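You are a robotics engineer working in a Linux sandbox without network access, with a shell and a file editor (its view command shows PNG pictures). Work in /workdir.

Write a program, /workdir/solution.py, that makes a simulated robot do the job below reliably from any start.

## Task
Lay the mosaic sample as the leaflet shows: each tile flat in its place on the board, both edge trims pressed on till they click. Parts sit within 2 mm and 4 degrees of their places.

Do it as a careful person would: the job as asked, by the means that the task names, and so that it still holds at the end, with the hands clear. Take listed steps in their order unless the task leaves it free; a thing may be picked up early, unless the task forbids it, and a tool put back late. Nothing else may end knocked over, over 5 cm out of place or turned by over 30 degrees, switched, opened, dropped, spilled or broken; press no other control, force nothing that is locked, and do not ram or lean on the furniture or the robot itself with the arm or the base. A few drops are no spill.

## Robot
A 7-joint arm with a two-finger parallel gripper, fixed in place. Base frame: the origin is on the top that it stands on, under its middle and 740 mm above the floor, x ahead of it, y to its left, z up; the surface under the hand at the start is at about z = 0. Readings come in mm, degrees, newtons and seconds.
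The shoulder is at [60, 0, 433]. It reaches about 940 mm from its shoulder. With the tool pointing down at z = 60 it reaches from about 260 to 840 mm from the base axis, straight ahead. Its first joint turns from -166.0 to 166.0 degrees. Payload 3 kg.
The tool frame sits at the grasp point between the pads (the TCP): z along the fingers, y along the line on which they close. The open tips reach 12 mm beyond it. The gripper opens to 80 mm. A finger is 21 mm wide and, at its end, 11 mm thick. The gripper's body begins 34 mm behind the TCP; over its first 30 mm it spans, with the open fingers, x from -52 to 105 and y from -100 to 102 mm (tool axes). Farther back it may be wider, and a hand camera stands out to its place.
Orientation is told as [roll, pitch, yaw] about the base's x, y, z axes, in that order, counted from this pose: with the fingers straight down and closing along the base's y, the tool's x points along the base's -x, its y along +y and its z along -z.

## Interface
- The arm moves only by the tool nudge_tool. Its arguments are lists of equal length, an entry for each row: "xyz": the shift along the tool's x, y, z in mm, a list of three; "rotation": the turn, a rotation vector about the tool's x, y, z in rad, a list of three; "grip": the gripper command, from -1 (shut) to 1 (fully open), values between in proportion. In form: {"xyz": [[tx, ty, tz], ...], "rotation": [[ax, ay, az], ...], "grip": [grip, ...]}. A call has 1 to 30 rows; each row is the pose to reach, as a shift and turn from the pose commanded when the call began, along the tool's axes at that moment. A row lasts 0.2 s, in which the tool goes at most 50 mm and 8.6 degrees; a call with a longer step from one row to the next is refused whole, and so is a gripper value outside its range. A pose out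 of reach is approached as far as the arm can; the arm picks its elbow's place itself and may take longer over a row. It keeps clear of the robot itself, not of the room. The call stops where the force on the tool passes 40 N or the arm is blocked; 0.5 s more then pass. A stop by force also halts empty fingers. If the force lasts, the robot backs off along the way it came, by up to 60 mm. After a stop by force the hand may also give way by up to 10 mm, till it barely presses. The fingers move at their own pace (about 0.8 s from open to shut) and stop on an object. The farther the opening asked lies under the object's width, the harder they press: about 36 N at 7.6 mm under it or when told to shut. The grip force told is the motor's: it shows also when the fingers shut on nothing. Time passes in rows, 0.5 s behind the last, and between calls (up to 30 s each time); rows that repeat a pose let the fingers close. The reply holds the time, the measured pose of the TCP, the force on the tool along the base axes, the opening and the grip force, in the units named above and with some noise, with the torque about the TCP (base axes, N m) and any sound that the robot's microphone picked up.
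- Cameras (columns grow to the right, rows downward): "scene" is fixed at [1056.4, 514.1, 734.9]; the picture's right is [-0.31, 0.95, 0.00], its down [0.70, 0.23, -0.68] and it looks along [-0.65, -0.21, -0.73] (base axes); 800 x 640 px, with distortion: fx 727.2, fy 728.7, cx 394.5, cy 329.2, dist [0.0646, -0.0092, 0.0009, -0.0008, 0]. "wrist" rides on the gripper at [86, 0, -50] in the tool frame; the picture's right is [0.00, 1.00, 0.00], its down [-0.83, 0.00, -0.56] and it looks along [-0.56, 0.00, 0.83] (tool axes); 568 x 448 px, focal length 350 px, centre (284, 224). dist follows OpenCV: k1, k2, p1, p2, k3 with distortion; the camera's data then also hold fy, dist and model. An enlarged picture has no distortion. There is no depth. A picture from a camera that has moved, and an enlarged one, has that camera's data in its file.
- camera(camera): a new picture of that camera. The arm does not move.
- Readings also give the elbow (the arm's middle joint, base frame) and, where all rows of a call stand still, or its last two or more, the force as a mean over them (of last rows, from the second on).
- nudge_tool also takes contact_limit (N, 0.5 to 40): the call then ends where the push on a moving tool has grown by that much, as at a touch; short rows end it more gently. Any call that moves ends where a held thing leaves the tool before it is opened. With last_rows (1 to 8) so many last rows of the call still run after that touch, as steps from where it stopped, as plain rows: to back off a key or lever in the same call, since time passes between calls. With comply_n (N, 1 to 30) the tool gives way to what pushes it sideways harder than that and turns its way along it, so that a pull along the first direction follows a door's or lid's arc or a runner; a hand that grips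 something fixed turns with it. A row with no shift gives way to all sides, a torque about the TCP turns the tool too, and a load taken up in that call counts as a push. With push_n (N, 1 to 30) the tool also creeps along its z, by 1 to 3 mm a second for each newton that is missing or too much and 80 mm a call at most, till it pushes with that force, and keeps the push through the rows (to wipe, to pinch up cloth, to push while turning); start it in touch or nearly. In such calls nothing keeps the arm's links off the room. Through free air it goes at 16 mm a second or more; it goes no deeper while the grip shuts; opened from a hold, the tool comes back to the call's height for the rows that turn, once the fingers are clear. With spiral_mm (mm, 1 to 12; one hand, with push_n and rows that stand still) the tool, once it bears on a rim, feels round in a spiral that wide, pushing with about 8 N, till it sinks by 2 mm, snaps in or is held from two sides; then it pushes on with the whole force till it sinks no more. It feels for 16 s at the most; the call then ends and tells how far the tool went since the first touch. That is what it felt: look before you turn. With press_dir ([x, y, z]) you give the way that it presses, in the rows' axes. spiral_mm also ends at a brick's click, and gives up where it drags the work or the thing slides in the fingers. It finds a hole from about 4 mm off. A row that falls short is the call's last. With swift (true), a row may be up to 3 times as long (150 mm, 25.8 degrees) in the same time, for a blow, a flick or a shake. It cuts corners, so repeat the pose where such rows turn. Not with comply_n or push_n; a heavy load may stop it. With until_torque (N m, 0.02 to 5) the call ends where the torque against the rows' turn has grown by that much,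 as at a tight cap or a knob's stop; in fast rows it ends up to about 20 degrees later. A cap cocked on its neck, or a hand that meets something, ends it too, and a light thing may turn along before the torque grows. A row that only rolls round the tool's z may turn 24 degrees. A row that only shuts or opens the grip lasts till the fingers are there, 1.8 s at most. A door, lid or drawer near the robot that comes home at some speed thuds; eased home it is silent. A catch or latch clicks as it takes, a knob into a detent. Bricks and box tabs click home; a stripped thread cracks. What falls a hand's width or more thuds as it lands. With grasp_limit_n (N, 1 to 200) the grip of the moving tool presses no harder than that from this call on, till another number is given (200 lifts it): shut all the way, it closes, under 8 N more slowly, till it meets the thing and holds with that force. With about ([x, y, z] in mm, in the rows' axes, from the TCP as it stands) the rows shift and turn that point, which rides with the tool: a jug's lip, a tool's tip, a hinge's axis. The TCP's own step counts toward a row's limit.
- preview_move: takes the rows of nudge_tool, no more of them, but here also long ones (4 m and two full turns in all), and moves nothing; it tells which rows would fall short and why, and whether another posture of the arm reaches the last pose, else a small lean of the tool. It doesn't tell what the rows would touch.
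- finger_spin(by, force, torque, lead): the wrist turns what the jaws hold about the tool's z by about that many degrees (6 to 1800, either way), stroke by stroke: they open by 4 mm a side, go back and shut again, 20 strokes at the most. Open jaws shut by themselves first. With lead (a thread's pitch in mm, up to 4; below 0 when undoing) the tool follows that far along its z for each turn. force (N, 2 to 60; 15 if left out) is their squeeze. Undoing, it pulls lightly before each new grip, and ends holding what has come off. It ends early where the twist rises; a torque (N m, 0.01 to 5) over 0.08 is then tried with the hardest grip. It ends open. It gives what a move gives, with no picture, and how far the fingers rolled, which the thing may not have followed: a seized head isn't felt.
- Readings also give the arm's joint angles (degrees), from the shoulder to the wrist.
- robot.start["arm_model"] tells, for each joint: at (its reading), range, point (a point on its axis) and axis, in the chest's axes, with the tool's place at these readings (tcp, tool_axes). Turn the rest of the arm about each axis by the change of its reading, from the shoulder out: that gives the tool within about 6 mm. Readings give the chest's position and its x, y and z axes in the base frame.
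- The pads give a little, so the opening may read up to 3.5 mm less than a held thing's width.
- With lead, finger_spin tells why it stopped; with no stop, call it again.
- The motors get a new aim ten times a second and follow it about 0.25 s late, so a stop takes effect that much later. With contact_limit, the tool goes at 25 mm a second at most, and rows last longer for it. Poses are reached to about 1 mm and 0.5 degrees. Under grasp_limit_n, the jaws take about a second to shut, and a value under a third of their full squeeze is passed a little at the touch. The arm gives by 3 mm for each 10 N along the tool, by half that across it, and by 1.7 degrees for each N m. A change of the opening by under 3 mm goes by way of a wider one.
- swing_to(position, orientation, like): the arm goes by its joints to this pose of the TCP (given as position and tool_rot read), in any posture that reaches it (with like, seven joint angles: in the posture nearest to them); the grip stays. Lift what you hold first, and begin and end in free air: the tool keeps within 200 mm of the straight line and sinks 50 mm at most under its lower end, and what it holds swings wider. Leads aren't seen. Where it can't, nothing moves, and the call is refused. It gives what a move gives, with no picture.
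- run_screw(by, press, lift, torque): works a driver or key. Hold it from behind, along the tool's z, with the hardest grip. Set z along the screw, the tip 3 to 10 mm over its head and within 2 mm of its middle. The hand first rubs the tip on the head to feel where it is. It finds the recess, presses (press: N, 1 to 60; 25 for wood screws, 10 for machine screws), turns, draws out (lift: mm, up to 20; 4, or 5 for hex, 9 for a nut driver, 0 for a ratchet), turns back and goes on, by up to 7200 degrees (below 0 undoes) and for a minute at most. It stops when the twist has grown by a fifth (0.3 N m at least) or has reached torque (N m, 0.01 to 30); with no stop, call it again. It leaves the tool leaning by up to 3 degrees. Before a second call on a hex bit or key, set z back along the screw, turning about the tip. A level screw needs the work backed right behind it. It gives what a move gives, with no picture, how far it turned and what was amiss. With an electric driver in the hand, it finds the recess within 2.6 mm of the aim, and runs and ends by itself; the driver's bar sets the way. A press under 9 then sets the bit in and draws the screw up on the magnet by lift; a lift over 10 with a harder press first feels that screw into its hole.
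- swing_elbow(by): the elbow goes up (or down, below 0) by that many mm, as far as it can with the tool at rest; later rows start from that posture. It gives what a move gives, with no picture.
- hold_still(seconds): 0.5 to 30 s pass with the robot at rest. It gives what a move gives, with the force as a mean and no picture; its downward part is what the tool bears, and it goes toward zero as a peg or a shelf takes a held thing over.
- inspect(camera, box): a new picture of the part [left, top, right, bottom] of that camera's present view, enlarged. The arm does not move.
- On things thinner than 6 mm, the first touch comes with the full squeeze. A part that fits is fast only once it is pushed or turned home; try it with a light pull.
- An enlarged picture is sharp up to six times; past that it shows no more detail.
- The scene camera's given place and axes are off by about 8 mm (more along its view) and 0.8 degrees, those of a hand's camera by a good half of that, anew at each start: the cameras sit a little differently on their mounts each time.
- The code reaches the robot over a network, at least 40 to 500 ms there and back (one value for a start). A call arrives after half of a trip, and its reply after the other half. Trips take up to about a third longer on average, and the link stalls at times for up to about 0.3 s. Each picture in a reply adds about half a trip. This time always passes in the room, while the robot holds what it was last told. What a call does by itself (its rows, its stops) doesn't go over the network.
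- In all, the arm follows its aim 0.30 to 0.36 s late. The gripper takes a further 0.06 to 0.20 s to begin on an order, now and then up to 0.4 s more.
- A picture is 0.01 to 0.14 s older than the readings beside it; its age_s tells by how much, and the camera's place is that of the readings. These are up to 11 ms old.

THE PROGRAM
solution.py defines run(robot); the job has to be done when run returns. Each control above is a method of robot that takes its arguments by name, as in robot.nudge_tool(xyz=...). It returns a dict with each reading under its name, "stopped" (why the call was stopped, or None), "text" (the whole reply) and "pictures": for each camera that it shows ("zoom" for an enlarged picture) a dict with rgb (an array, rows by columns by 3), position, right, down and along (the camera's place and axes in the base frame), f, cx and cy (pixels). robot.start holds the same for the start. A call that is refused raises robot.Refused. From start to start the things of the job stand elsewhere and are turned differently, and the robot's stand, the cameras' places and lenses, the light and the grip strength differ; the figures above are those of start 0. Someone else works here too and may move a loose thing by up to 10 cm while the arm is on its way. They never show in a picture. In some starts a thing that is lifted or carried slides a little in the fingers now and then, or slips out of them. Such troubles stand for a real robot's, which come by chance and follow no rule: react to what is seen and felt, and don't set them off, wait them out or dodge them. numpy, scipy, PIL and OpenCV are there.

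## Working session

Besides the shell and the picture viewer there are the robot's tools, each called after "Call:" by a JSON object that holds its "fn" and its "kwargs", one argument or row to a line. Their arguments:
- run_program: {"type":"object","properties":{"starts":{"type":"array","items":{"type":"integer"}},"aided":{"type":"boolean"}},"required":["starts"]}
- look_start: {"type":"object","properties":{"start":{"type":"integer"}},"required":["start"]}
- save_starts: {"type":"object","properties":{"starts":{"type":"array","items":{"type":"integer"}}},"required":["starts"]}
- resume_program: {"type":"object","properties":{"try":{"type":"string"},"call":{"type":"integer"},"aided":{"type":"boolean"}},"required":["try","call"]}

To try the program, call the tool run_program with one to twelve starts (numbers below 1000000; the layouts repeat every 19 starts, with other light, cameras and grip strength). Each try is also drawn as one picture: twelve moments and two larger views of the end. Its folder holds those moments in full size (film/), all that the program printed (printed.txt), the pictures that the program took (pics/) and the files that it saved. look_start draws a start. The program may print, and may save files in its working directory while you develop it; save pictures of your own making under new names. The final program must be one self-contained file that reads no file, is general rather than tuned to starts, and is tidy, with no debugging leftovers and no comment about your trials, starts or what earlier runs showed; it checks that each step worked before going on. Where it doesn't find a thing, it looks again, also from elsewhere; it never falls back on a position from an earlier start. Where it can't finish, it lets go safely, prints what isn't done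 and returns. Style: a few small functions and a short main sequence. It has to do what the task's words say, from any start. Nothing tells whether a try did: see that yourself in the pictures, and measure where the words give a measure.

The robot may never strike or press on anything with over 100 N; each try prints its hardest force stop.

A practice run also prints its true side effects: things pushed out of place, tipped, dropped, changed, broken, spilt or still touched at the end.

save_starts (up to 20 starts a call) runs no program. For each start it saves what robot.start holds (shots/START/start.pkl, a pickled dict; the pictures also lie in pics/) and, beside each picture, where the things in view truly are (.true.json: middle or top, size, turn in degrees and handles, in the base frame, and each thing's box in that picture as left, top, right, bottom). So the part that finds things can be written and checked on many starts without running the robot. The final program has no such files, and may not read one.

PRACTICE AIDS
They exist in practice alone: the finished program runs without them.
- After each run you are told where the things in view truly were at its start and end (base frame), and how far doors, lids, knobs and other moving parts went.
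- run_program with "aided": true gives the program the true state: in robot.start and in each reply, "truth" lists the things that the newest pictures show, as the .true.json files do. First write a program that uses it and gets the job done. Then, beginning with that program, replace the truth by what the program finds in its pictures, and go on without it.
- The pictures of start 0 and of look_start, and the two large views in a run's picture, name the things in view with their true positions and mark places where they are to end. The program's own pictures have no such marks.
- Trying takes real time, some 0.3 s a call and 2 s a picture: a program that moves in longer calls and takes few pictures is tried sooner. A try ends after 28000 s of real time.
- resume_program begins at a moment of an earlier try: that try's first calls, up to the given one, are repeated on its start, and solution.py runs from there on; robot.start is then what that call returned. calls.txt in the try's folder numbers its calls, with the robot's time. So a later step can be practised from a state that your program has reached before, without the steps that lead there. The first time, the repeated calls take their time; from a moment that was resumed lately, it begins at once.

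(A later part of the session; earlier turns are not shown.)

```bash
cd /workdir; cat dev/src/70_arm.py dev/src/80_bench.py
```

```text
# ---------------------------------------------------------------- the arm
# A spot is an array (x, y, z, yaw, lean) of the hand; its yaw counts on past half a turn.

TOOL_AXES = np.diag([-1.0, 1.0, -1.0, 1.0])
SHOULDER = np.array([60.0, 0.0, 433.0])
TIP = 12.0                   # the fingertips reach this far beyond the grasp point
ROLL_RANGE = (-105, 200)     # the hand's yaw, counted from the arm's direction
PLATE = ((-190, -130, 70), (150, 215, 100))
STAND = [PLATE, ((-110, -110, 0), (110, 110, 70)), ((-110, -95, 100), (135, 95, 520)),
         ((-190, 125, 100), (-105, 215, 900))]
HAND = np.concatenate([lattice(*box, 16) for box in (
    ((-33, -103, 34), (33, 103, 110)), ((-106, -26, 34), (-33, 26, 100)), ((33, -26, 34), (52, 26, 100)),
    ((-11, -50, 10), (11, 50, 34)))] + [lattice((-60, -60, 110), (60, 60, 290), 40)])


class Trouble(Exception):
    """The job cannot go on."""


def azimuth(point):
    return np.degrees(np.arctan2(point[1] - SHOULDER[1], point[0] - SHOULDER[0]))


def radius(point):
    return np.hypot(point[0] - SHOULDER[0], point[1] - SHOULDER[1])


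def make_spot(point, yaw, lean=0.0):
    """The spot at a point, with the yaw that suits the range of the wrist."""
    middle = azimuth(point) + np.mean(ROLL_RANGE)
    return np.array([*point[:3], middle + wrap(yaw - middle), lean])


def at_height(spot, z):
    return np.r_[spot[:2], z, spot[3:]]


def in_reach(spot):
    back = frame(*spot)[:3, 2]
    outward = frame(yaw=azimuth(spot))[:3, 0]
    outward -= back * (outward @ back)
    wrist = spot[:3] + 207 * back - 88 * outward / np.linalg.norm(outward)
    return (np.linalg.norm(wrist - SHOULDER) < 702 and radius(spot) > 140
            and ROLL_RANGE[0] <= spot[3] - azimuth(spot) <= ROLL_RANGE[1])


def fingers(opening):
    """Points of both fingertips, in the hand's frame."""
    tip = lattice((-10.5, opening / 2, -TIP), (10.5, opening / 2 + 12.5, -2), 4)
    return np.r_[tip, tip * (1, -1, 1)]


def line(start, end, step):
    count = int(max(np.linalg.norm(end[:3] - start[:3]) / step, np.linalg.norm(end[3:] - start[3:]) / 7.5)) + 1
    return list(np.linspace(start, end, count + 1)[1:])


def arc(start, end, step):
    """Spots from one to another, swinging round the arm's first joint."""
    first, last = (np.r_[np.radians(azimuth(spot)), radius(spot), spot[2:]] for spot in (start, end))
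    path = np.linspace(first, last, int(1.15 * len(line(start, end, step))) + 2)[1:]
    return [np.r_[SHOULDER[0] + r * np.cos(a), SHOULDER[1] + r * np.sin(a), rest] for a, r, *rest in path]


class Arm:
    def __init__(self, robot):
        self.robot, self.reply, self.opening = robot, robot.start, 80.0
        self.sounds = ""
        self.resync()

    @property
    def hand(self):
        """The hand's frame as last measured."""
        roll, lean, yaw = self.reply["tool_rot"]
        return frame(*self.reply["position"], yaw, lean, roll)

    @property
    def width(self):
        return self.reply["gripper_width"]

    def resync(self):
        self.aim = self.hand
        self.spot = make_spot(self.aim[:3, 3], *unframe(self.aim)[3:5])

    def rows(self, path):
        steps = [TOOL_AXES @ inverse(self.aim) @ frame(*spot) @ TOOL_AXES for spot in path]
        return {"xyz": [step[:3, 3].tolist() for step in steps],
                "rotation": [Rotation.from_matrix(step[:3, :3]).as_rotvec().tolist() for step in steps],
                "grip": [self.opening / 40 - 1] * len(path)}

    def can_follow(self, path):
        thinned = path[::-(len(path) // 30 + 1)][::-1]
        return not self.robot.preview_move(**self.rows(thinned)).get("would fall short")

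    def follow(self, path, **options):
        """Go through the spots; False if something stopped the hand."""
        for first in range(0, len(path), 22):
            piece = path[first:first + 22]
            self.reply = self.robot.nudge_tool(**self.rows(piece), **options)
            self.sounds += str(self.reply.get("heard", ""))
            self.spot, self.aim = piece[-1], frame(*piece[-1])
            if self.reply["stopped"] or np.linalg.norm(self.hand[:3, 3] - self.spot[:3]) > 8:
                self.resync()
                return False
        return True

    def move(self, spot, step=30, **options):
        return self.follow(line(self.spot, spot, step) + [spot], **options)

    def rise(self, z):
        return self.move(at_height(self.spot, max(z, self.spot[2])), 15)

    def lower(self, z, force, step=3):
        """Go down to a height; True if the hand met something first."""
        return not self.follow(line(self.spot, at_height(self.spot, z), step), contact_limit=force)

    def grip(self, opening, **options):
        self.opening = min(opening, 80)
        self.follow([self.spot] * 3, **options)

    def settle(self, spot, within, turn=180.0):
        """Ease to a spot again and again, till the readings lie within the given error of it."""
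        self.move(spot, 3)
        for attempt in range(40):
            error = unframe(inverse(frame(*spot)) @ self.hand)
            slack = 1 + attempt / 40
            askew = abs(error[3]) > turn * slack
            if (abs(error[:3]) < np.multiply(within, slack)).all() and not askew:
                return True
            self.aim = self.aim @ frame(*0.15 * error)
            self.follow([spot + (0, 0, 0.5, (-1) ** attempt * 2 * askew, 0)] * (1 + 2 * askew) + [spot])
        return False


# ---------------------------------------------------------------- what the robot knows of the bench

@dataclass(eq=False)
class Part:
    colour: str
    size: tuple
    place: np.ndarray            # its frame when laid, in the board's frame
    pose: np.ndarray = None      # where it lies loose, if known
    laid: bool = False

    def __str__(self):
        return f"{self.colour} {NAMES[self.size]}"


class Bench:
    """The board, the leaflet and the parts, kept up to date from the cameras."""

    def __init__(self, robot):
        self.robot, self.arm = robot, Arm(robot)
        self.parts = [Part(colour, size, frame(x, y, BOARD_TOP + size[2], yaw))
                      for colour, size, (x, y, yaw) in STEPS]
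        self.board = self.leaflet = None
        self.held = self.in_hand = None
        self.camera_error = {"wrist": np.eye(4), "scene": np.eye(4)}
        self.mount = inverse(self.arm.hand) @ camera_frame(robot.start["pictures"]["wrist"])
        self.table = []              # points known to lie on the table

    # ---- room

    def loose(self, but=None):
        return [part for part in self.parts
                if part.pose is not None and not part.laid and part not in (but, self.held)]

    def leaflet_points(self):
        face = on_sheet(lattice((-SHEET_WIDTH / 2 - 6, -8), (SHEET_WIDTH / 2 + 6, SHEET_LENGTH + 6), 40))
        return apply(self.leaflet, np.r_[face, lattice((-215, 0, 0), (215, LEAFLET_DEPTH + 5, 0), 40)])

    def room(self, points):
        """How far some points stay from the leaflet and from the robot's stand."""
        gaps = [box_distance(points, *box).min() for box in STAND]
        if self.leaflet is not None:
            x, y, z = apply(inverse(self.leaflet), points).T
            lean = np.radians(SHEET_LEAN)
            gaps.append(np.max([z * np.sin(lean) - y * np.cos(lean), abs(x) - SHEET_WIDTH / 2,
                                y - LEAFLET_DEPTH, z - SHEET_LENGTH * np.cos(lean) - 3], 0).min() - 4)
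        return min(gaps)

    def hand_room(self, spot):
        points = HAND if self.held is None else np.r_[HAND, apply(self.in_hand, lattice(*bounds(self.held.size), 16))]
        body = apply(frame(*spot), points)
        return min(self.room(body), body[:len(HAND), 2].min() - 14)

    def gap(self, points, but=None):
        """How far some points stay from the board and from the loose parts."""
        things = [(part.pose, part.size) for part in self.loose(but)]
        things.append((self.board @ frame(*BOARD_MIDDLE), BOARD_SIZE))
        return min(box_distance(apply(inverse(pose), points), *bounds(size)).min() for pose, size in things)

    # ---- moving about

    def route(self, goal):
        """The lowest free path to a spot: straight there, or turning over the board or further out."""
        start = self.arm.spot
        least = min(15, self.hand_room(start) - 1, self.hand_room(goal) - 1)
        heights = sorted({max(start[2], goal[2]), *(z for z in (130, 220, 330) if z > max(start[2], goal[2]))})
        turning = [None] + [SHOULDER + frame(yaw=azimuth(spot))[:3, 0] * np.clip(radius(spot), 340, 640) for spot in (goal, start)]
        turning += [] if self.board is None else [self.board[:3, 3]]
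        for z, point in itertools.product(heights, turning):
            stops = [at_height(start, z), at_height(goal, z)]
            if point is not None:
                stops[1:1] = [np.r_[point[:2], z, spot[3] - azimuth(spot) + azimuth(point), 0] for spot in (start, goal)]
            path = []
            for first, last in itertools.pairwise([start, *stops, goal]):
                path += arc(first, last, 38) if abs(last - first).max() > 0.5 else []
            if all(in_reach(spot) and self.hand_room(spot) > least for spot in path[:-1] if abs(spot - start)[:2].max() > 1):
                return path + [goal]
        return None

    def can_go(self, goal, *onward):
        path = self.route(goal)
        return path is not None and self.arm.can_follow(path + list(onward))

    def go(self, goal):
        path = self.route(goal)
        return path is not None and self.arm.follow(path + [goal])

    # ---- looking

    def look(self, camera="wrist", box=None):
        """A new view, with the robot itself and whatever it holds masked out."""
        height, width = self.robot.start["pictures"][camera]["rgb"].shape[:2]
        picture = self.robot.inspect(camera=camera, box=box or [0, 0, width, height])["pictures"]["zoom"]
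        view = View(picture, camera_frame(picture) @ self.camera_error[camera])
        hand, half = self.arm.hand, self.arm.width / 2
        for side in (1, -1):
            finger = np.r_[lattice((-13, half - 2, -15), (13, half + 15, -15)), lattice((-15, half - 2, 36), (15, half + 36, 36))]
            view.hide(apply(hand, finger * (1, side, 1)))
        for box in STAND:
            view.hide(lattice(*box, 50))
        if camera == "scene":
            joints = [SHOULDER, self.arm.reply["elbow"], apply(hand, (0, 0, 230))]
            for link in itertools.pairwise(joints):
                view.hide(np.concatenate([lattice(np.subtract(end, 80), np.add(end, 80)) for end in link]))
            view.hide(apply(hand, HAND))
        return view

    def hide_held(self, view):
        if self.held is not None:
            view.hide(apply(self.arm.hand @ self.in_hand, lattice(*bounds(self.held.size, 4), 30)))
        return view

    def board_view(self):
        view = self.hide_held(self.look())
        for part in self.parts:
            if part.laid:
                view.hide(apply(self.board @ part.place, lattice(*bounds(part.size, 2), 30)))
        return view

    def note_parts(self, view, middle, span, least):
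        """Find the loose parts in a view and take their poses over; returns the parts seen."""
        view.hide(self.leaflet_points())
        view.hide(apply(self.board @ frame(*BOARD_MIDDLE), lattice(*bounds(BOARD_SIZE, 3), 40)))
        for part in self.parts:
            if part.laid:
                view.hide(apply(self.board @ part.place, lattice(*bounds(part.size, 2), 30)))
        sightings = [seen for seen in find_parts(self.hide_held(view), middle, span) if seen.score > least]
        parts = [part for part in self.parts if not part.laid and part is not self.held]
        costs = np.array([[misfit(part, seen) for seen in sightings] + [6.0] * len(parts) for part in parts])
        matched = []
        for row, column in zip(*linear_sum_assignment(costs)):
            if column < len(sightings):
                parts[row].pose = sightings[column].pose
                matched.append(parts[row])
        view.sightings = sightings
        return matched


def misfit(part, seen):
    """How badly a sighting suits a part, by its size, colour and last known place."""
    if seen.size != part.size:
        return 100.0
    colour = np.linalg.norm((seen.tint - COLOURS[part.colour]) / (0.35, 0.2, 0.12)) if part.size != TRIM else 0
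    moved = 1.0 if part.pose is None else np.linalg.norm(part.pose[:2, 3] - seen.pose[:2, 3]) / 50
    return colour + 1.5 * min(moved, 1) + 0.2 * min(moved, 10) + 5 * (1 - seen.score)
```

```bash
cd /workdir; cat dev/src/85_look.py dev/src/90_job.py
```

```text
# ---------------------------------------------------------------- looking round

def look_spots(bench, point, yaws, offsets, lean=0.0):
    """Reachable spots that face a point from the given (distance, height) offsets, with nothing between."""
    for (distance, z), yaw in itertools.product(offsets, yaws):
        spot = make_spot(at_height(point - distance * frame(yaw=yaw)[:3, 0], z), yaw, lean)
        sight_line = np.linspace((frame(*spot) @ bench.mount)[:3, 3], point, 30)
        if in_reach(spot) and bench.hand_room(spot) > 15 and bench.room(sight_line) > 3 and bench.can_go(spot):
            yield spot


def yaws_near(yaw, step=30):
    return yaw + np.array(sorted(range(-180, 180, step), key=abs))


def lookouts(towards):
    """High spots from which the hand camera covers the table; they also clear the scene camera's view."""
    return [np.r_[SHOULDER[:2] + reach * frame(yaw=towards + turn)[:2, 0], 330, towards + turn + roll, 0]
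            for reach, roll in ((480, 0), (600, 180), (620, 0)) for turn in (0, -35, 35, -70, 70)
            if abs(towards + turn) < 150]


def find_fixtures(bench):
    """Find the board and the leaflet roughly. Returns the first view of the scene camera."""
    bench.arm.rise(340)
    first = bench.look("scene")
    views, spots = [first], iter(lookouts(azimuth(bench.arm.spot)))
    while True:
        for view in views:
            if bench.leaflet is None:
                bench.leaflet = find_pattern(view, LEAFLET_PATTERN)
            if bench.board is None:
                bench.board = find_pattern(view, BOARD_PATTERN)
        if bench.board is not None and bench.leaflet is not None:
            return first
        spot = next(spots, None)
        if spot is None:
            raise Trouble("the board or the leaflet is nowhere to be seen")
        bench.go(spot)
        views = [bench.look("scene"), bench.look()]


def measure_board(bench, mount_spread):
    """Fit the board's frame, and the seat of the hand camera, to views from all sides."""
    middle, views, rough = apply(bench.board, BOARD_MIDDLE), [], []
    rolls = [-90, 0, 90, 180]
    for roll in rolls if bench.arm.spot[3] - azimuth(bench.arm.spot) < 45 else rolls[::-1]:
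        yaws = azimuth(middle) + roll + np.array([0, 12, -12])
        for offset in ((50, 200), (0, 85)) if roll % 180 else ((0, 85), (50, 200)):
            spot = next(look_spots(bench, middle, yaws, [offset]), None)
            if spot is not None and bench.go(spot):
                views.append(bench.board_view())
                rough += [find_pattern(views[-1], BOARD_PATTERN)] if offset[1] > 100 else []
    rough = [unframe(inverse(bench.board) @ pose) for pose in rough if pose is not None]
    if len(views) < 4 or not rough:
        return False
    guess = bench.board @ frame(*np.mean(rough, 0))
    spread = np.r_[20, 20, 5, np.repeat([5, 0.6], 3) * mount_spread]
    changes, _, share = fit_edges(
        views, lambda c, view: (guess @ frame(c[0], c[1], 0, c[2]), view.camera @ frame(*c[3:])),
        board_edges, spread, (12, 8, 4, 2, 1.2, 1.2), signed=True)
    if share > 0.6:
        bench.board = guess @ frame(changes[0], changes[1], 0, changes[2])
        bench.camera_error["wrist"] = bench.camera_error["wrist"] @ frame(*changes[3:])
    return share > 0.6


def fit_level(view, pose, edges, reaches, **options):
    """Slide and turn a frame on the table till its edges fit. Returns it, its errors and the share that fits."""
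    changes, errors, share = fit_edges(
        [view], lambda c, view: (pose @ frame(c[0], c[1], 0, c[2]), view.camera), edges,
        np.array([1.0, 1.0, 1.0]) * reaches[0], reaches, **options)
    return pose @ frame(changes[0], changes[1], 0, changes[2]), errors, share


def measure_leaflet(bench):
    yaws = yaws_near(unframe(bench.leaflet)[3] + 90, 20)
    for spot in itertools.islice(look_spots(bench, apply(bench.leaflet, (0, -15, 5)), yaws, [(150, 320), (220, 320)], 10), 4):
        if bench.go(spot):
            view = bench.look()
            rough = find_pattern(view, LEAFLET_PATTERN)
            if rough is not None:
                pose, _, share = fit_level(view, rough, leaflet_edges, (8, 5, 4), spacing=10)
                bench.leaflet = pose if share > 0.3 else rough
                return True
    return False


def correct_scene_camera(bench, view):
    """Shift the scene camera till it sees the board and the leaflet where the hand camera found them."""
    pairs = [(pattern[0][::10], pose, find_pattern(view, pattern))
             for pattern, pose in ((BOARD_PATTERN, bench.board), (LEAFLET_PATTERN, bench.leaflet))]

    def cost(changes):
        misses = [view.project(apply(pose, points), view.camera @ frame(*changes)) - view.project(apply(seen, points))
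                  for points, pose, seen in pairs if seen is not None]
        return np.concatenate([changes / (8, 8, 14, 0.8, 0.8, 0.8)] + [miss.ravel() / 8 for miss in misses])

    bench.camera_error["scene"] = frame(*least_squares(cost, np.zeros(6)).x)
    view.camera = view.camera @ bench.camera_error["scene"]


def survey(bench, wanted):
    """Look from high up, from one place after another, till the wanted parts are found."""
    middle = apply(bench.board, BOARD_MIDDLE)
    for spot in lookouts(azimuth(middle)):
        if all(part.pose is not None for part in wanted):
            break
        if bench.go(spot):
            for camera in ("scene", "wrist"):
                bench.note_parts(bench.look(camera), middle, 540, 0.8)
    return all(part.pose is not None for part in wanted)


def get_ready(bench):
    scene = find_fixtures(bench)
    if not (measure_board(bench, 1) or measure_board(bench, 1)):
        raise Trouble("the board cannot be made out clearly")
    if not measure_leaflet(bench):
        raise Trouble("the leaflet cannot be made out clearly")
    correct_scene_camera(bench, scene)
    bench.note_parts(scene, apply(bench.board, BOARD_MIDDLE), 540, 0.8)
    survey(bench, bench.parts)
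    bench.table = [np.zeros(3), *(part.pose[:3, 3] for part in bench.loose()), *bench.leaflet_points(),
                   *apply(bench.board @ frame(*BOARD_MIDDLE), lattice(*bounds(BOARD_SIZE)))]


def sight(bench, part):
    """Measure a loose part from close by. False, and its pose forgotten, if it is not about there."""
    tried = []
    for _ in range(4):
        before = part.pose[:3, 3]
        yaws = [grasp.spot[3] for grasp in grasps(bench, part, part.pose)] + list(yaws_near(bench.arm.spot[3]))
        yaws = [yaw for yaw in yaws if all(abs(wrap(yaw - old)) > 40 for old in tried)]
        offsets = [(45, 170), (110, 190), (150, 240)] if part.size == TRIM else [(0, 90), (45, 130), (110, 170), (150, 240)]
        spot = next(look_spots(bench, before, yaws, offsets), None)
        if spot is None or not bench.go(spot):
            break
        view = bench.look()
        if part not in bench.note_parts(view, before, 240, 0.68):
            tried.append(spot[3])
        elif np.linalg.norm(part.pose[:3, 3] - before) < 25:
            pose, _, share = fit_level(view, part.pose, lambda eye: part_edges(part.size, eye, False), (3, 2, 1.2), spacing=3)
            part.pose = pose if share > 0.5 else part.pose
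            return True
    part.pose = None
    return False


# ---------------------------------------------------------------- picking up

DEPTH = 4.0          # how far the fingertips reach down a part's sides
RELEASE = 38.8       # the hand's height with the fingertips just above laid tiles
CARRY = 62.0


@dataclass
class Grasp:
    cost: float
    spot: np.ndarray
    width: float
    opening: float


def grasps(bench, part, pose, margin=0.0):
    """The ways to grip a part at a pose, best first. A trim is held off its middle, so that one end shows."""
    found = []
    for quarter in (0, 2) if part.size == TRIM else range(4):
        width = part.size[1 - quarter % 2]
        hand = pose @ frame(yaw=90 * quarter) @ frame(-14 * (part.size == TRIM), 0, TIP - DEPTH)
        spot = make_spot(hand[:3, 3], unframe(hand)[3])
        further = spot + np.r_[margin * frame(yaw=azimuth(spot))[:3, 0], 0, 0]
        room = bench.hand_room(spot)
        if not (in_reach(spot) and in_reach(further) and room > 7 + margin):
            continue
        for spare in (12, 7):
            gap = bench.gap(apply(hand, fingers(width + spare)), part)
            if gap > 2 + margin / 3:
                cost = (abs(spot[3] - bench.arm.spot[3]) / 180 + (width > part.size[1]) + (12 - spare) / 3
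                        + 10 / (gap + 2) + 30 / room)
                found.append(Grasp(cost, spot, width, width + spare))
                break
    return sorted(found, key=lambda grasp: grasp.cost)


def shifts(bench, part):
    """Free straight slides on the table, shortest first, after which a part can be gripped."""
    table = Delaunay(np.array(bench.table)[:, :2])
    body = apply(part.pose, lattice(*bounds(part.size), 8))
    least = min(6, bench.gap(body, part) - 1)
    for distance, turn in itertools.product((30, 50, 75, 100, 135), yaws_near(azimuth(body[0]) + 180, 15)):
        shift = distance * frame(yaw=turn)[:3, 0]
        pose = frame(*shift) @ part.pose
        if table.find_simplex(pose[:2, 3]) >= 0 and radius(pose[:3, 3]) > 230 and grasps(bench, part, pose, 15):
            swept = np.concatenate([body + k * shift for k in np.linspace(0, 1, distance // 8)])
            if bench.gap(swept, part) > least and bench.room(swept) > 8:
                yield shift


def pressing_spots(bench, part):
    """Spots in which the shut fingertips bear on a part's top, best first."""
    half = np.array(part.size[:2]) / 2
    options = []
    for lean in (0, -12, 15, 25, 35):
        bearing = np.array([10.5 * np.sign(lean), 0, -TIP])
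        inset = np.minimum(half, -2 if lean == 0 else 4)
        for point, roll in itertools.product(lattice(inset - half, half - inset, 12), range(ROLL_RANGE[0], ROLL_RANGE[1] + 1, 15)):
            contact = apply(part.pose, (*point, 0))
            yaw = azimuth(contact) + roll
            cost = abs(lean) / 12 + 2 * np.linalg.norm(point / (half + 5)) + abs(yaw - bench.arm.spot[3]) / 400
            options.append((cost, contact, yaw, lean, bearing))
    for _, contact, yaw, lean, bearing in sorted(options, key=lambda option: option[0]):
        spot = make_spot(contact - apply(frame(yaw=yaw, lean=lean), bearing), yaw, lean)
        if in_reach(spot) and bench.hand_room(spot) > 4 and bench.gap(apply(frame(*spot), fingers(0)), part) > 2:
            yield spot


def drag(bench, part):
    """Slide a part that cannot be gripped to a better place, under the shut fingertips."""
    arm = bench.arm
    options = [np.r_[shift, 0, 0] for shift in itertools.islice(shifts(bench, part), 12)]
    for start in itertools.islice(pressing_spots(bench, part), 40):
        for shift in options:
            path = line(start, start + shift, 5)
            if all(in_reach(spot) and bench.hand_room(spot) > 4 for spot in path[::3] + path[-1:]):
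                break
        else:
            continue
        above = at_height(start, start[2] + 22)
        if not bench.can_go(above, start, *path):
            continue
        arm.grip(0)
        if bench.go(above) and arm.lower(start[2] - 4, 2) and arm.spot[2] < start[2] + 4:
            arm.move(arm.spot - (0, 0, 2.5, 0, 0))
            arm.move(arm.spot + shift, 5)
            part.pose = frame(*shift[:3]) @ part.pose
        arm.rise(above[2])
        return True
    return False


def pick(bench, part, grasp):
    arm = bench.arm
    arm.opening = grasp.opening
    taken = bench.go(at_height(grasp.spot, 40)) and not arm.lower(grasp.spot[2], 4)
    if taken:
        arm.settle(grasp.spot, (0.6, 0.8, 0.3))
        arm.grip(0, grasp_limit_n=SQUEEZE)
        taken = abs(arm.width + 0.8 - grasp.width) < 2
    if not taken:
        arm.grip(grasp.opening)
        arm.rise(CARRY)
        return False
    x, _, z, yaw, _, _ = unframe(inverse(arm.hand) @ part.pose)
    bench.held, bench.in_hand = part, frame(x, 0, z, 90 * round(yaw / 90))
    arm.rise(CARRY)
    return True


SQUEEZE = 15


def check_hold(bench):
    """Measure how the held part sits in the fingers. False if it is gone or cannot be made out."""
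    part, arm = bench.held, bench.arm
    view = bench.look(box=[0, 0, 568, 448] if part.size == TRIM else [142, 224, 426, 448])
    camera = arm.hand @ bench.mount @ bench.camera_error["wrist"]
    pose = arm.hand @ bench.in_hand
    turn = frame(yaw=unframe(bench.in_hand)[3])
    changes, errors, share = fit_edges(
        [view], lambda c, view: (pose @ inverse(turn) @ frame(*c) @ turn, camera),
        lambda eye: part_edges(part.size, eye, True), np.array([2, 0.5, 0.5, 0.5, 1.5, 0.3]), (3, 1.5, 0.8, 0.8), spacing=2)
    check_hold.dbg = changes, errors, share
    return arm.width > 5


# ---------------------------------------------------------------- laying

def laying_spots(bench, part):
    """The hand's spots that bring the held part over its place, those that face the board first."""
    options = []
    for turn in range(0, 360, 90 if part.size[0] == part.size[1] else 180):
        hand = bench.board @ part.place @ frame(yaw=turn) @ inverse(bench.in_hand)
        spot = make_spot(at_height(hand[:3, 3], CARRY), unframe(hand)[3])
        if in_reach(spot) and bench.hand_room(at_height(spot, RELEASE)) > 7:
            ahead = apply(inverse(hand), apply(bench.board, BOARD_MIDDLE))[0]
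            options.append((abs(spot[3] - bench.arm.spot[3]) / 4 + ahead, spot))
    return [spot for _, spot in sorted(options, key=lambda option: option[0])]


def check_board(bench):
    pose, errors, share = fit_level(bench.board_view(), bench.board, board_edges, (4, 2, 1.2), signed=True)
    check_board.dbg = unframe(inverse(bench.board) @ pose)[[0, 1, 3]], errors, share
    return True


def feel_height(arm, spot, force):
    """Press the shut fingertips down at a spot; returns the height of what they meet."""
    arm.move(at_height(spot, arm.spot[2]))
    arm.lower(spot[2] - 4 - 0.3 * force, force, 1.5)
    height = arm.hand[2, 3] - TIP
    arm.rise(spot[2] + 8)
    return height


def place(bench, part):
    arm = bench.arm
    spot = next((spot for spot in laying_spots(bench, part) if bench.can_go(spot)), None)
    if spot is None or not bench.go(spot):
        return False
    check_board(bench)
    if not check_hold(bench):
        return False
    arm.settle(spot, (1.5, 1.5, 1.5), 0.25 if part.size == TRIM else 0.5)
    width = arm.width
    if part.size == TRIM:
        arm.lower(42.5, 4)
        arm.settle(at_height(spot, 42.5), (0.4, 0.35, 0.5))
        arm.lower(38.5, 4, 1)
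    else:
        arm.lower(RELEASE + 1, 4)
        arm.settle(at_height(spot, RELEASE), (0.35, 0.35, 0.4))
    check_hold(bench)
    arm.grip(width + 7)
    bench.held = None
    arm.rise(48)
    arm.grip(0)
    top = (bench.board @ part.place)[2, 3]
    if part.size == TRIM:
        arm.sounds = ""
        heights = [feel_height(arm, np.r_[apply(bench.board @ part.place, (x, 0, TIP)), spot[3:]], 20) for x in (0, -STUD_X, STUD_X)]
        part.laid = max(heights[1:]) < top + 0.9 and min(heights) > top - 1.5
    else:
        heights = [feel_height(arm, np.r_[apply(bench.board @ part.place, (0, 0, TIP)), spot[3:]], 4)]
        part.laid = abs(heights[0] - top) < 0.8
    place.dbg = np.array(heights) - top, arm.sounds
    arm.rise(CARRY)
    return part.laid


def lay(bench, part):
    for _ in range(8):
        if not survey(bench, [part]):
            break
        if not sight(bench, part):
            continue
        grasp = next((grasp for grasp in grasps(bench, part, part.pose)
                      if bench.can_go(at_height(grasp.spot, 40), grasp.spot)), None)
        if grasp is None:
            if not drag(bench, part):
                break
        elif pick(bench, part, grasp):
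            if check_hold(bench) and place(bench, part):
                return
            bench.held = part.pose = None
            bench.look()
            bench.arm.grip(80)
            bench.arm.rise(130)
            bench.look()
            return


def run(robot):
    bench = Bench(robot)
    try:
        get_ready(bench)
        for part in bench.parts:
            lay(bench, part)
    except (Trouble, robot.Refused) as trouble:
        print("Stopped:", trouble)
    bench.arm.rise(150)
    print("not laid:", [str(part) for part in bench.parts if not part.laid])
```

```bash
cd /workdir; cat dev/build.py dev/overlay.py dev/lib.py dev/show.py dev/tr.sh dev/trace.lst
```

```text
import glob,sys,re
src=''.join(open(f).read() for f in sorted(glob.glob('/workdir/dev/src/*.py')))
if 'final' in sys.argv:
    src=''.join(l for l in src.splitlines(True) if '.dbg' not in l and 'view.sightings' not in l)
else:
    extra=[a for a in sys.argv[1:] if a.endswith('.py')]
    src+=''.join(open(a).read() for a in extra)
    src+='\nTRACE='+repr(open('/workdir/dev/trace.lst').read().split())+open('/workdir/dev/overlay.py').read()
compile(src,'solution.py','exec'); open('/workdir/solution.py','w').write(src); print(len(src.splitlines()),'lines')


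# ======== development overlay
import pickle, time, traceback, sys, functools
np.set_printoptions(precision=2, suppress=True, linewidth=200)
LOG, STACK, G = [], [], {}
def _fmt(v):
    if isinstance(v, Part): return str(v)
    if isinstance(v, Bench) or isinstance(v, Arm) or isinstance(v, View): return ''
    if isinstance(v, Grasp): return f'G{v.spot.round(1)} o{v.opening}'
    if isinstance(v, np.ndarray): return str(unframe(v).round(2)) if v.shape == (4, 4) else str(v.round(2))
    if isinstance(v, (tuple, list)): return '(' + ' '.join(_fmt(a) for a in v) + ')'
    if isinstance(v, float): return '%.2f' % v
    if callable(v): return ''
    return str(v)
def say(*a):
    G['out'].write('%4d %5.0f %s%s\n' % (G['n'], G['bench'].arm.reply['t'], ' ' * len(STACK), ' '.join(_fmt(x) for x in a))); G['out'].flush()
def _trace(f, show=True):
    @functools.wraps(f)
    def w(*a, **k):
        STACK.append(f.__name__); w.dbg = None; t = time.process_time()
        try: r = f(*a, **k)
        finally: STACK.pop()
        if show is True or (show and show(r)): say(f.__name__, *[x for x in a if not isinstance(x, list)], '->', r, '' if w.dbg is None else w.dbg, '[%.1f]' % (time.process_time() - t) if time.process_time() - t > 1.5 else '')
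        return r
    return w
for _n in TRACE:
    if _n in globals(): globals()[_n] = _trace(globals()[_n])
Bench.go = _trace(Bench.go, lambda r: not r)
Arm.settle = _trace(Arm.settle, lambda r: not r)
Arm.can_follow = _trace(Arm.can_follow, lambda r: not r)
_look = Bench.look
def look(self, camera='wrist', box=None):
    v = _look(self, camera, box)
    LOG.append(dict(n=G['n'], tag='/'.join(STACK), cam=camera, view=v, hand=self.arm.hand, width=self.arm.width, truth=G.get('truth'), board=self.board, leaflet=self.leaflet, mount=self.mount, err=self.camera_error['wrist'],
        held=None if self.held is None else self.parts.index(self.held), in_hand=self.in_hand, part=G.get('part'), parts=[(p.pose, p.laid) for p in self.parts]))
    return v
Bench.look = look
_note = Bench.note_parts
def note(self, view, *a):
    r = _note(self, view, *a)
    if 'sight' not in STACK: say('noted', len(view.sightings), 'missing', [p for p in self.parts if not p.laid and p.pose is None])
    return r
Bench.note_parts = note
_lay = lay
def lay(bench, part):
    G['part'] = bench.parts.index(part); say('=====', G['part'], part, part.pose); return _lay(bench, part)
_init = Bench.__init__
def init(self, robot): _init(self, robot); G['bench'] = self
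Bench.__init__ = init
class Spy:
    def __init__(s, r): s.r = r; s.start = r.start; s.Refused = r.Refused
    def __getattr__(s, name):
        def call(**k):
            r = getattr(s.r, name)(**k); G['n'] += 1
            if name == 'inspect': G['truth'] = r.get('truth')
            if name == 'preview_move' and r.get('would fall short'): say('preview', r['text'][:300].replace('\n', ' | '))
            if name == 'nudge_tool':
                if r.get('heard'): say('heard', r['heard'], '/'.join(STACK), r['position'])
                if r['stopped'] and not ('feel_height' in STACK and 'touch' in r['stopped']): say('STOP', '/'.join(STACK), r['stopped'][:90], r['position'], r['contact_force'], r['gripper_width'])
                G['calls'].append((G['n'], '/'.join(STACK), {a: r[a] for a in ('t', 'position', 'tool_rot', 'contact_force', 'moment', 'gripper_width', 'joint angles')}))
            return r
        return call
_run = run
def run(robot):
    G.update(n=0, out=open('trace.txt', 'w'), calls=[]); t = time.time()
    try: _run(Spy(robot))
    except Exception: print(traceback.format_exc()[-700:]); say(traceback.format_exc())
    for l in LOG:
        v = l.pop('view'); l.update(png=cv2.imencode('.png', v.rgb.astype('u1'))[1], clear=cv2.imencode('.png', v.clear.astype('u1'))[1], f=v.focal, c=v.centre, camera=v.camera,
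            sightings=[(s.size, s.pose, s.tint, s.score) for s in getattr(v, 'sightings', [])])
    pickle.dump((LOG, G['calls']), open('log.pkl', 'wb')); print('calls', G['n'], 'pics', len(LOG), 'real %.0f cpu %.0f' % (time.time() - t, time.process_time()))
import glob,pickle,json,os
_src=''.join(open(f).read() for f in sorted(glob.glob('/workdir/dev/src/*.py')))
exec(compile(_src,'/workdir/dev/all.py','exec')); open('/workdir/dev/all.py','w').write(_src)
np.set_printoptions(precision=2,suppress=True,linewidth=170)
def start_view(s,cam):
    p=dict(pickle.load(open(f'/workdir/shots/{s}/start.pkl','rb'))['pictures'][cam])
    if 'dist' in p:
        K=np.array([[p['f'],0,p['cx']],[0,p['fy'],p['cy']],[0,0,1]]); K2=K.copy(); K2[1,1]=p['f']
        p['rgb']=cv2.undistort(p['rgb'],K,np.array(p['dist']),None,K2)
    return View(p,camera_frame(p))
def truth(s):
    T=json.load(open(f'/workdir/shots/{s}/pics/000_scene.true.json'))['things']
    return T+[t for t in json.load(open(f'/workdir/shots/{s}/pics/000_wrist.true.json'))['things'] if t['name']=='leaflet' and not any(q['name']=='leaflet' for q in T)]
def true_board(T):
    t=[t for t in T if t['name']=='sample board'][0]; return frame(*t['centre'][:2],0,t['yaw'])@frame(12)
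def true_leaflet(T):
    t=[t for t in T if t['name']=='leaflet']
    return frame(*t[0]['centre'][:2],0,t[0]['yaw'])@frame(0,-96) if t else None
def bgr(v): return v.rgb[:,:,::-1].astype('u1').copy()
def grid(I,n,size=None):
    I=[cv2.resize(i,size,interpolation=cv2.INTER_AREA) for i in I] if size else list(I)
    while len(I)%n: I.append(I[0]*0)
    return np.vstack([np.hstack(I[i:i+n]) for i in range(0,len(I),n)])
def load(run):
    d=glob.glob(f'/workdir/runs/{int(run):03d}_*')[0]
    L,C=pickle.load(open(d+'/log.pkl','rb'))
    for l in L:
        v=View({'rgb':cv2.imdecode(l['png'],-1),'f':l['f'],'cx':l['c'][0]+.5,'cy':l['c'][1]+.5},l['camera']); v.clear=cv2.imdecode(l['clear'],-1).astype('f4'); l['view']=v
    return L,C
def wire(im,v,pose,size,col,camera=None):
    lo,hi=bounds(size)
    for z in (hi[2],):
        cv2.polylines(im,[(v.project(apply(pose,rectangle(lo,hi,z)),camera)*16).clip(-1e6,1e6).astype(np.int32)],True,col,1,cv2.LINE_AA,4)
def draw(l,mask=True):
    v=l['view']; im=bgr(v)
    if mask: im[v.clear==0]=im[v.clear==0]*.6+(40,0,40)
    for size,pose,tint,score in l['sightings']:
        wire(im,v,pose,size,(0,0,255)); u=v.project(pose[:3,3]); cv2.putText(im,'%.2f'%score,(int(u[0])+8,int(u[1])-8),0,.45,(0,0,255),1)
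    cv2.putText(im,f"{l['n']} {l['tag']}",(5,18),0,.55,(255,255,0),2); return im
from lib import *
import sys
L,C=load(sys.argv[1]); sel=[int(a) for a in sys.argv[2:] if a.isdigit()]
if not sel: print([(l['n'],l['tag'].split('/')[-1][:9]) for l in L]); sys.exit()
I=[draw(l,'raw' not in sys.argv) for l in L if l['n'] in sel]
cv2.imwrite('../v/a.png',grid(I,3 if len(I)>4 else 2,(568,448)))
#!/bin/bash
f=$(ls -d /workdir/runs/$(printf %03d $1)_*)/trace.txt
grep -v -E "can_follow|survey  -> True|STOP place/feel|feel_height" $f | sed -E 's/ +/ /g; s/would fall short: row [0-9, ]+//' | cut -c1-${2:-150}
find_fixtures measure_board measure_leaflet correct_scene_camera survey sight drag pick check_hold check_board feel_height place
```

```bash
cd /workdir; cat runs/012_start3/printed.txt | cut -c1-220 | head -80; cat dev/exp1.py; ls runs/011_start3 runs/011_start3/film | head -40
```

```text
go True [439.1, -40.2, 339.7] [-0.2, 0.2, -5.9] [11.4, -22.2, -18.2, 155.6, -9.7, 46.2, 7.2] 3.3 None
go True [440.6, -39.2, 91.0] [0.2, -0.2, 173.9] [-2.4, 25.8, -0.7, 153.8, 11.8, 0.7, -188.7] 10.8 None
300 -47 az -11  120/0[16]:ok 120/-12[13]:ok 135/0[16]:ok 135/-12[13]:ok 150/0[16]:ok 150/-12[13]:ok 165/0[16]:ok 165/-12[13]:ok 180/0[16]:ok 180/-12[13]:ok 195/0[16]:ok 195/-12[13]:ok 210/0[16]:ok 210/-12[13]:ok 225/0[16
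250 -47 az -14  120/0[-6]:ok 120/-12[-0]:ok 135/0[4]:ok 135/-12[12]:ok 150/0[16]:ok 150/-12[13]:ok 165/0[16]:ok 165/-12[13]:ok 180/0[16]:ok 180/-12[13]:ok 195/0[16]:ok 195/-12[13]:ok 210/0[16]:ok 210/-12[13]:ok 225/0[4]:
225 -47 az -16  120/0[-16]:J4, 6 120/-12[-13]:body 135/0[-14]:body 135/-12[-10]:body 150/0[-5]:body 150/-12[4]:ok 165/0[16]:ok 165/-12[13]:ok 180/0[16]:ok 180/-12[13]:ok 195/0[16]:body 195/-12[13]:ok 210/0[-5]:body 210/-
205 -47 az -18  120/0[-25]:J4, 6 120/-12[-14]:body 135/0[-15]:body 135/-12[-13]:body 150/0[-14]:body 150/-12[-5]:body 165/0[-3]:body 165/-12[8]:ok 180/0[3]:body 180/-12[13]:ok 195/0[-4]:body 195/-12[7]:body 210/0[-14]:bo
200 125 az 42  120/0[-21]:body 120/-12[-22]:body 135/0[-22]:body 135/-12[-17]:body 150/0[-15]:body 150/-12[-10]:body 165/0[-9]:J4, 6 165/-12[2]:body 180/0[-2]:body 180/-12[9]:ok 195/0[-7]:body 195/-12[4]:ok 210/0[-14]:bo
124 -195 az -72  45/0[-14]:body 45/-12[-12]:body 60/0[-14]:body 60/-12[-5]:body 75/0[6]:body 75/-12[13]:ok 90/0[13]:ok 90/-12[13]:ok 105/0[8]:ok 105/-12[13]:ok 120/0[7]:body 120/-12[13]:ok 135/0[1]:body 135/-12[9]:body
176 268 az 67  195/0[8]:body 195/-12[13]:ok 210/0[4]:body 210/-12[10]:ok 225/0[7]:ok 225/-12[13]:ok 240/0[8]:ok 240/-12[13]:ok 255/0[6]:ok 255/-12[13]:ok 270/0[1]:body 270/-12[11]:ok 285/0[-6]:body 285/-12[5]:ok
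go True [238.8, -44.6, 67.3] [0.1, -0.1, 175.4] [-61.3, 32.1, 21.5, 162.3, -137.4, 16.9, -79.6] 24.2 None
go True [239.6, -47.1, 29.9] [0.1, -0.1, 175.3] [-62.9, 41.9, 20.7, 157.8, -141.1, 22.4, -79.2] 25.7 None
go True [238.9, -46.8, 70.1] [0.1, -0.1, 175.3] [-61.9, 31.3, 21.5, 162.6, -136.7, 16.4, -80.7] 27.3 None
go True [441.1, -41.0, 70.9] [-0.2, -0.1, -176.3] [-40.1, 34.3, 19.8, 144.4, -74.3, 11.3, -133.3] 29.6 None
elbow [441.7, -41.4, 70.7] [-0.1, 0.0, -176.2] [-9.1, 30.3, -1.2, 151.7, -18.4, -2.1, -175.6] 31.7 None
t: 31.7
position: [441.7, -41.4, 70.7]
tool_rot: [-0.1, 0.0, -176.2]
contact_force: [0.0, 0.1, 0.5]
moment: [0.02, 0.0, -0.01]
gripper_width: 80.0
grip_force: 0.1
joint angles: [-9.1, 30.3, -1.2, 151.
elbow [441.4, -41.0, 70.6] [0.0, 0.0, -176.2] [-8.8, 30.3, -1.4, 151.8, -18.4, -2.1, -175.5] 32.8 None
t: 32.8
position: [441.4, -41.0, 70.6]
tool_rot: [0.0, 0.0, -176.2]
contact_force: [1.0, 0.2, 0.1]
moment: [-0.02, -0.01, 0.03]
gripper_width: 80.0
grip_force: 0.0
joint angles: [-8.8, 30.3, -1.4, 151
go True [439.6, -39.5, 89.4] [-0.1, 0.1, -6.1] [19.3, 28.4, -13.0, 148.7, 59.7, 7.0, -45.5] 40.5 None
go True [440.9, -38.3, 340.9] [-0.1, 0.0, -6.1] [36.1, -28.2, -43.3, 154.5, -25.2, 49.7, 19.4] 43.3 None
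calls 131 pics 0 real 45 cpu 2

def run(robot):
    bench=Bench(robot); arm=bench.arm
    def j(tag): print(tag,arm.reply['position'],arm.reply['tool_rot'],arm.reply['joint angles'],arm.reply['t'],arm.reply['stopped'])
    def go(p,rel,lean=0):
        s=np.r_[p,azimuth(p)+rel,lean]; ok=arm.follow(arc(arm.spot,s,38)+[s]); j(f'go {ok}')
    arm.rise(340); go([440,-40,340],0); go([440,-40,90],180)
    for x,y in ((300,-47),(250,-47),(225,-47),(205,-47),(200,125),(124,-195),(176,268)):
        out=''
        for yaw in (range(120,241,15) if y>-100 and y<200 else range(45,136,15) if y<0 else range(195,286,15)):
            for lean in (0,-12):
                s=np.array([x,y,20,yaw,lean]); m=np.r_[SHOULDER[:2]+380*frame(yaw=azimuth(s))[:2,0],70,yaw,0]
                path=arc(arm.spot,m,38)+arc(m,at_height(s,60),38)+[s]
                r=robot.preview_move(**arm.rows(path[::-(len(path)//30+1)][::-1])); w=r.get('would fall short')
                out+=f' {yaw}/{lean}[{bench.hand_room(s):.0f}]:'+('ok' if not w else 'J'+w.split('joint ')[1].split(' at')[0] if 'joint ' in w else 'body' if 'body' in w else w[:30])
        print(x,y,'az %.0f'%azimuth((x,y)),out)
    go([240,-47,70],190); go([240,-47,30],190); go([240,-47,70],190); go([440,-40,70],190)
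    for by in (200,200):
        arm.reply=robot.swing_elbow(by=by); j('elbow'); print(arm.reply['text'][:200])
    go([440,-40,90],0); go([440,-40,340],0)
runs/011_start3:
calls.txt
film
film.png
log.pkl
pics
printed.txt
solution.py
trace.txt

runs/011_start3/film:
00_0s.png
01_31s.png
02_57s.png
03_85s.png
04_110s.png
05_141s.png
06_179s.png
07_223s.png
08_280s.png
09_367s.png
10_455s.png
11_555s.png
```

```bash
cd /workdir/dev; ./tr.sh 11 170 | head -90; python3 show.py 11 41 45 92 96 132 136 323 327 367 raw
```

```text
 2 2 find_fixtures -> 
 26 34 measure_board 1 -> True [5.2]
 29 42 measure_leaflet -> True 
 29 42 correct_scene_camera -> None 
 29 42 noted 12 missing ()
 29 42 ===== 0 white long tile [389.8 101.43 10. 107. 0. 0. ]
 32 51 sight white long tile -> True 
 40 64 pick white long tile G[389. 102.2 18. 108.4 0. ] o35 -> True 
 41 64 check_hold -> True ([-0.61 0.19 0.08 0.11 -0.24 -0.1 ] [0.39 0.2 0.34 0.42 0.37 0.28] 1.00) 
 44 69 check_board -> True ([0.14 0.08 0.16] [0.05 0.07 0.06] 1.00) 
 45 69 check_hold -> True ([-0.65 0.23 0.13 0.15 -0.07 -0.1 ] [0.33 0.17 0.29 0.42 0.31 0.28] 1.00) 
 67 94 check_hold -> True ([-0.7 0.2 0.14 -0.03 -0.14 -0.04] [0.37 0.18 0.32 0.42 0.35 0.27] 1.00) 
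 74 107 place white long tile -> True ([-0.1] ) 
 74 107 ===== 1 blue large tile [473.8 528.93 10. -3. 0. 0. ]
 77 110 sight blue large tile -> True 
 91 130 pick blue large tile G[473.4 528.4 18. 178.7 0. ] o61 -> True 
 92 130 check_hold -> True ([ 0.02 0.08 -0.49 -0.21 -0.05 0.1 ] [0.27 0.17 0.24 0.3 0.25 0.22] 1.00) 
 95 134 check_board -> True ([-0.15 0.04 0.12] [0.06 0.06 0.07] 1.00) 
 96 134 check_hold -> True ([-0.4 0.22 -0.17 -0.11 0.17 0.12] [0.25 0.16 0.22 0.3 0.23 0.22] 1.00) 
 111 151 check_hold -> True ([-1.85 0.45 0.32 0.12 -0.85 -0.03] [0.22 0.14 0.2 0.29 0.22 0.22] 1.00) 
 118 165 place blue large tile -> True ([0.1] ) 
 118 165 ===== 2 teal long tile [247.3 86.43 10. 0. 0. 0. ]
 121 169 sight teal long tile -> True 
 131 184 pick teal long tile G[246.2 86.1 18. 185.3 0. ] o35 -> True 
 132 184 check_hold -> True ([-0.07 0. -0.03 -0.07 0.27 0.03] [0.54 0.5 0.46 0.44 0.47 0.28] 1.00) 
 135 187 check_board -> True ([-0.49 0.09 0.11] [0.05 0.06 0.05] 0.97) 
 136 187 check_hold -> True ([-1.29 0.22 -0.35 -0.11 -2.95 0.07] [0.37 0.19 0.33 0.43 0.42 0.29] 0.79) 
 151 205 check_hold -> True ([-1.44 0.27 0.34 -0.1 -5.38 0.03] [0.33 0.17 0.29 0.42 0.36 0.28] 1.00) 
 158 217 place teal long tile -> True ([-0.1] ) 
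 158 217 ===== 3 black small tile [322.3 18.93 10. 24. 0. 0. ]
 166 230 preview (row 13: joint 2, 7 at its end (1 is at the shoulder); short by 1.0 mm and 9.0 degrees; another posture of the arm reaches the last pose)
 170 234 preview (row 16: joint 2, 7 at its end (1 is at the shoulder); short by 1.0 mm and 4.0 degrees; another posture of the arm reaches the last pose)
 173 238 sight black small tile -> False [3.3]
 174 240 go [455.36 272.2 330. 34.55 0. ] -> False 
 175 241 go [539.98 -3.8 330. -0.45 0. ] -> False 
 176 242 go [227.73 449.74 330. 69.55 0. ] -> False 
 177 243 go [ 451. -278.42 330. -35.45 0. ] -> False 
 178 246 go [-60.56 464.61 330. 104.55 0. ] -> False 
 179 248 go [554.2 340.25 330. 214.55 0. ] -> False 
 180 249 go [659.98 -4.75 330. 179.55 0. ] -> False 
 181 250 go [269.66 562.17 330. 249.55 0. ] -> False 
 182 251 go [ 548.75 -348.02 330. 144.55 0. ] -> False 
 183 252 go [-90.7 580.77 330. 284.55 0. ] -> False 
 184 253 go [570.67 351.59 330. 34.55 0. ] -> False 
 185 254 go [679.98 -4.9 330. -0.45 0. ] -> False 
 186 255 go [276.65 580.91 330. 69.55 0. ] -> False 
 187 256 go [ 565.05 -359.62 330. -35.45 0. ] -> False 
 188 257 go [-95.73 600.12 330. 104.55 0. ] -> False 
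 188 257 survey -> False 
 188 257 ===== 4 white large tile [ 226.3 -200.07 10. 14. 0. 0. ]
 189 257 preview (row 1: the arm would meet the robot's body; short by 7.0 mm and 6.0 degrees; another posture of the arm reaches the last pose)
 190 257 preview (row 1: the arm would meet the robot's body; short by 25.0 mm and 1.0 degrees; another posture of the arm reaches the last pose)
 191 257 preview (row 1: the arm would meet the robot's body; short by 16.0 mm and 5.0 degrees; another posture of the arm reaches the last pose)
 192 257 preview (row 1: the arm would meet the robot's body; short by 16.0 mm and 5.0 degrees; another posture of the arm reaches the last pose)
 193 257 preview (row 1: the arm would meet the robot's body; short by 9.0 mm and 5.0 degrees; another posture of the arm reaches the last pose)
 194 257 preview (row 1: the arm would meet the robot's body; short by 9.0 mm and 5.0 degrees; another posture of the arm reaches the last pose)
 195 257 preview (row 1: the arm would meet the robot's body; short by 7.0 mm and 6.0 degrees; another posture of the arm reaches the last pose)
 196 257 preview (row 1: the arm would meet the robot's body; short by 5.0 mm and 6.0 degrees; another posture of the arm reaches the last pose)
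 197 257 preview (row 1: the arm would meet the robot's body; short by 6.0 mm and 12.0 degrees; another posture of the arm reaches the last pose)
 198 257 preview (row 1: the arm would meet the robot's body; short by 4.0 mm and 6.0 degrees; another posture of the arm reaches the last pose)
 199 257 preview (row 1: the arm would meet the robot's body; short by 3.0 mm and 6.0 degrees; another posture of the arm reaches the last pose)
 200 257 preview (row 1: the arm would meet the robot's body; short by 10.0 mm and 6.0 degrees; another posture of the arm reaches the last pose)
 201 257 preview (row 1: the arm would meet the robot's body; short by 23.0 mm and 1.0 degrees; another posture of the arm reaches the last pose)
 202 257 preview (row 1: the arm would meet the robot's body; short by 5.0 mm and 5.0 degrees; another posture of the arm reaches the last pose)
 203 257 preview (row 22: the arm would meet the robot's body; short by 15.0 mm and 0.0 degrees; another posture of the arm reaches the last pose)
 204 257 preview (row 1: the arm would meet the robot's body; short by 10.0 mm and 6.0 degrees; another posture of the arm reaches the last pose)
 205 257 preview (row 1: the arm would meet the robot's body; short by 7.0 mm and 6.0 degrees; another posture of the arm reaches the last pose)
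 206 257 preview (row 1: the arm would meet the robot's body; short by 3.0 mm and 6.0 degrees; another posture of the arm reaches the last pose)
 207 257 preview (row 1: the arm would meet the robot's body; short by 5.0 mm and 6.0 degrees; another posture of the arm reaches the last pose)
 208 257 preview (row 1: the arm would meet the robot's body; short by 8.0 mm and 12.0 degrees; another posture of the arm reaches the last pose)
 209 257 preview (row 1: joint 4 at its end (1 is at the shoulder); short by 9.0 mm and 1.0 degrees; another posture of the arm reaches the last pose)
 210 257 preview (row 1: joint 4 at its end (1 is at the shoulder); short by 9.0 mm and 1.0 degrees; another posture of the arm reaches the last pose)
 211 257 preview (row 1: joint 4 at its end (1 is at the shoulder); short by 9.0 mm and 1.0 degrees; another posture of the arm reaches the last pose)
 212 257 preview (row 1: joint 4 at its end (1 is at the shoulder); short by 9.0 mm and 1.0 degrees; another posture of the arm reaches the last pose)
 213 257 preview (row 1: joint 4 at its end (1 is at the shoulder); short by 9.0 mm and 1.0 degrees; another posture of the arm reaches the last pose)
 214 257 preview (row 1: joint 4 at its end (1 is at the shoulder); short by 9.0 mm and 1.0 degrees; another posture of the arm reaches the last pose)
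 215 257 preview (row 1: joint 4 at its end (1 is at the shoulder); short by 18.0 mm and 1.0 degrees; another posture of the arm reaches the last pose)
 216 257 preview (row 1: joint 4 at its end (1 is at the shoulder); short by 23.0 mm and 1.0 degrees; another posture of the arm reaches the last pose)
 217 257 preview (row 1: joint 4 at its end (1 is at the shoulder); short by 23.0 mm and 1.0 degrees; another posture of the arm reaches the last pose)
 218 257 preview (row 1: joint 4 at its end (1 is at the shoulder); short by 23.0 mm and 1.0 degrees; another posture of the arm reaches the last pose)
 219 257 preview (row 1: joint 4 at its end (1 is at the shoulder); short by 23.0 mm and 1.0 degrees; another posture of the arm reaches the last pose)
 220 257 preview (row 1: joint 4 at its end (1 is at the shoulder); short by 45.0 mm and 1.0 degrees; another posture of the arm reaches the last pose)
 221 257 preview (row 1: joint 4 at its end (1 is at the shoulder); short by 45.0 mm and 1.0 degrees; another posture of the arm reaches the last pose)
 221 257 sight white large tile -> False [1.7]
 222 262 go [455.36 272.2 330. 34.55 0. ] -> False 
 223 262 go [539.98 -3.8 330. -0.45 0. ] -> False 
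 224 264 go [227.73 449.74 330. 69.55 0. ] -> False 
 225 264 go [ 451. -278.42 330. -35.45 0. ] -> False 
 226 265 go [-60.56 464.61 330. 104.55 0. ] -> False 
 227 266 go [554.2 340.25 330. 214.55 0. ] -> False 
```

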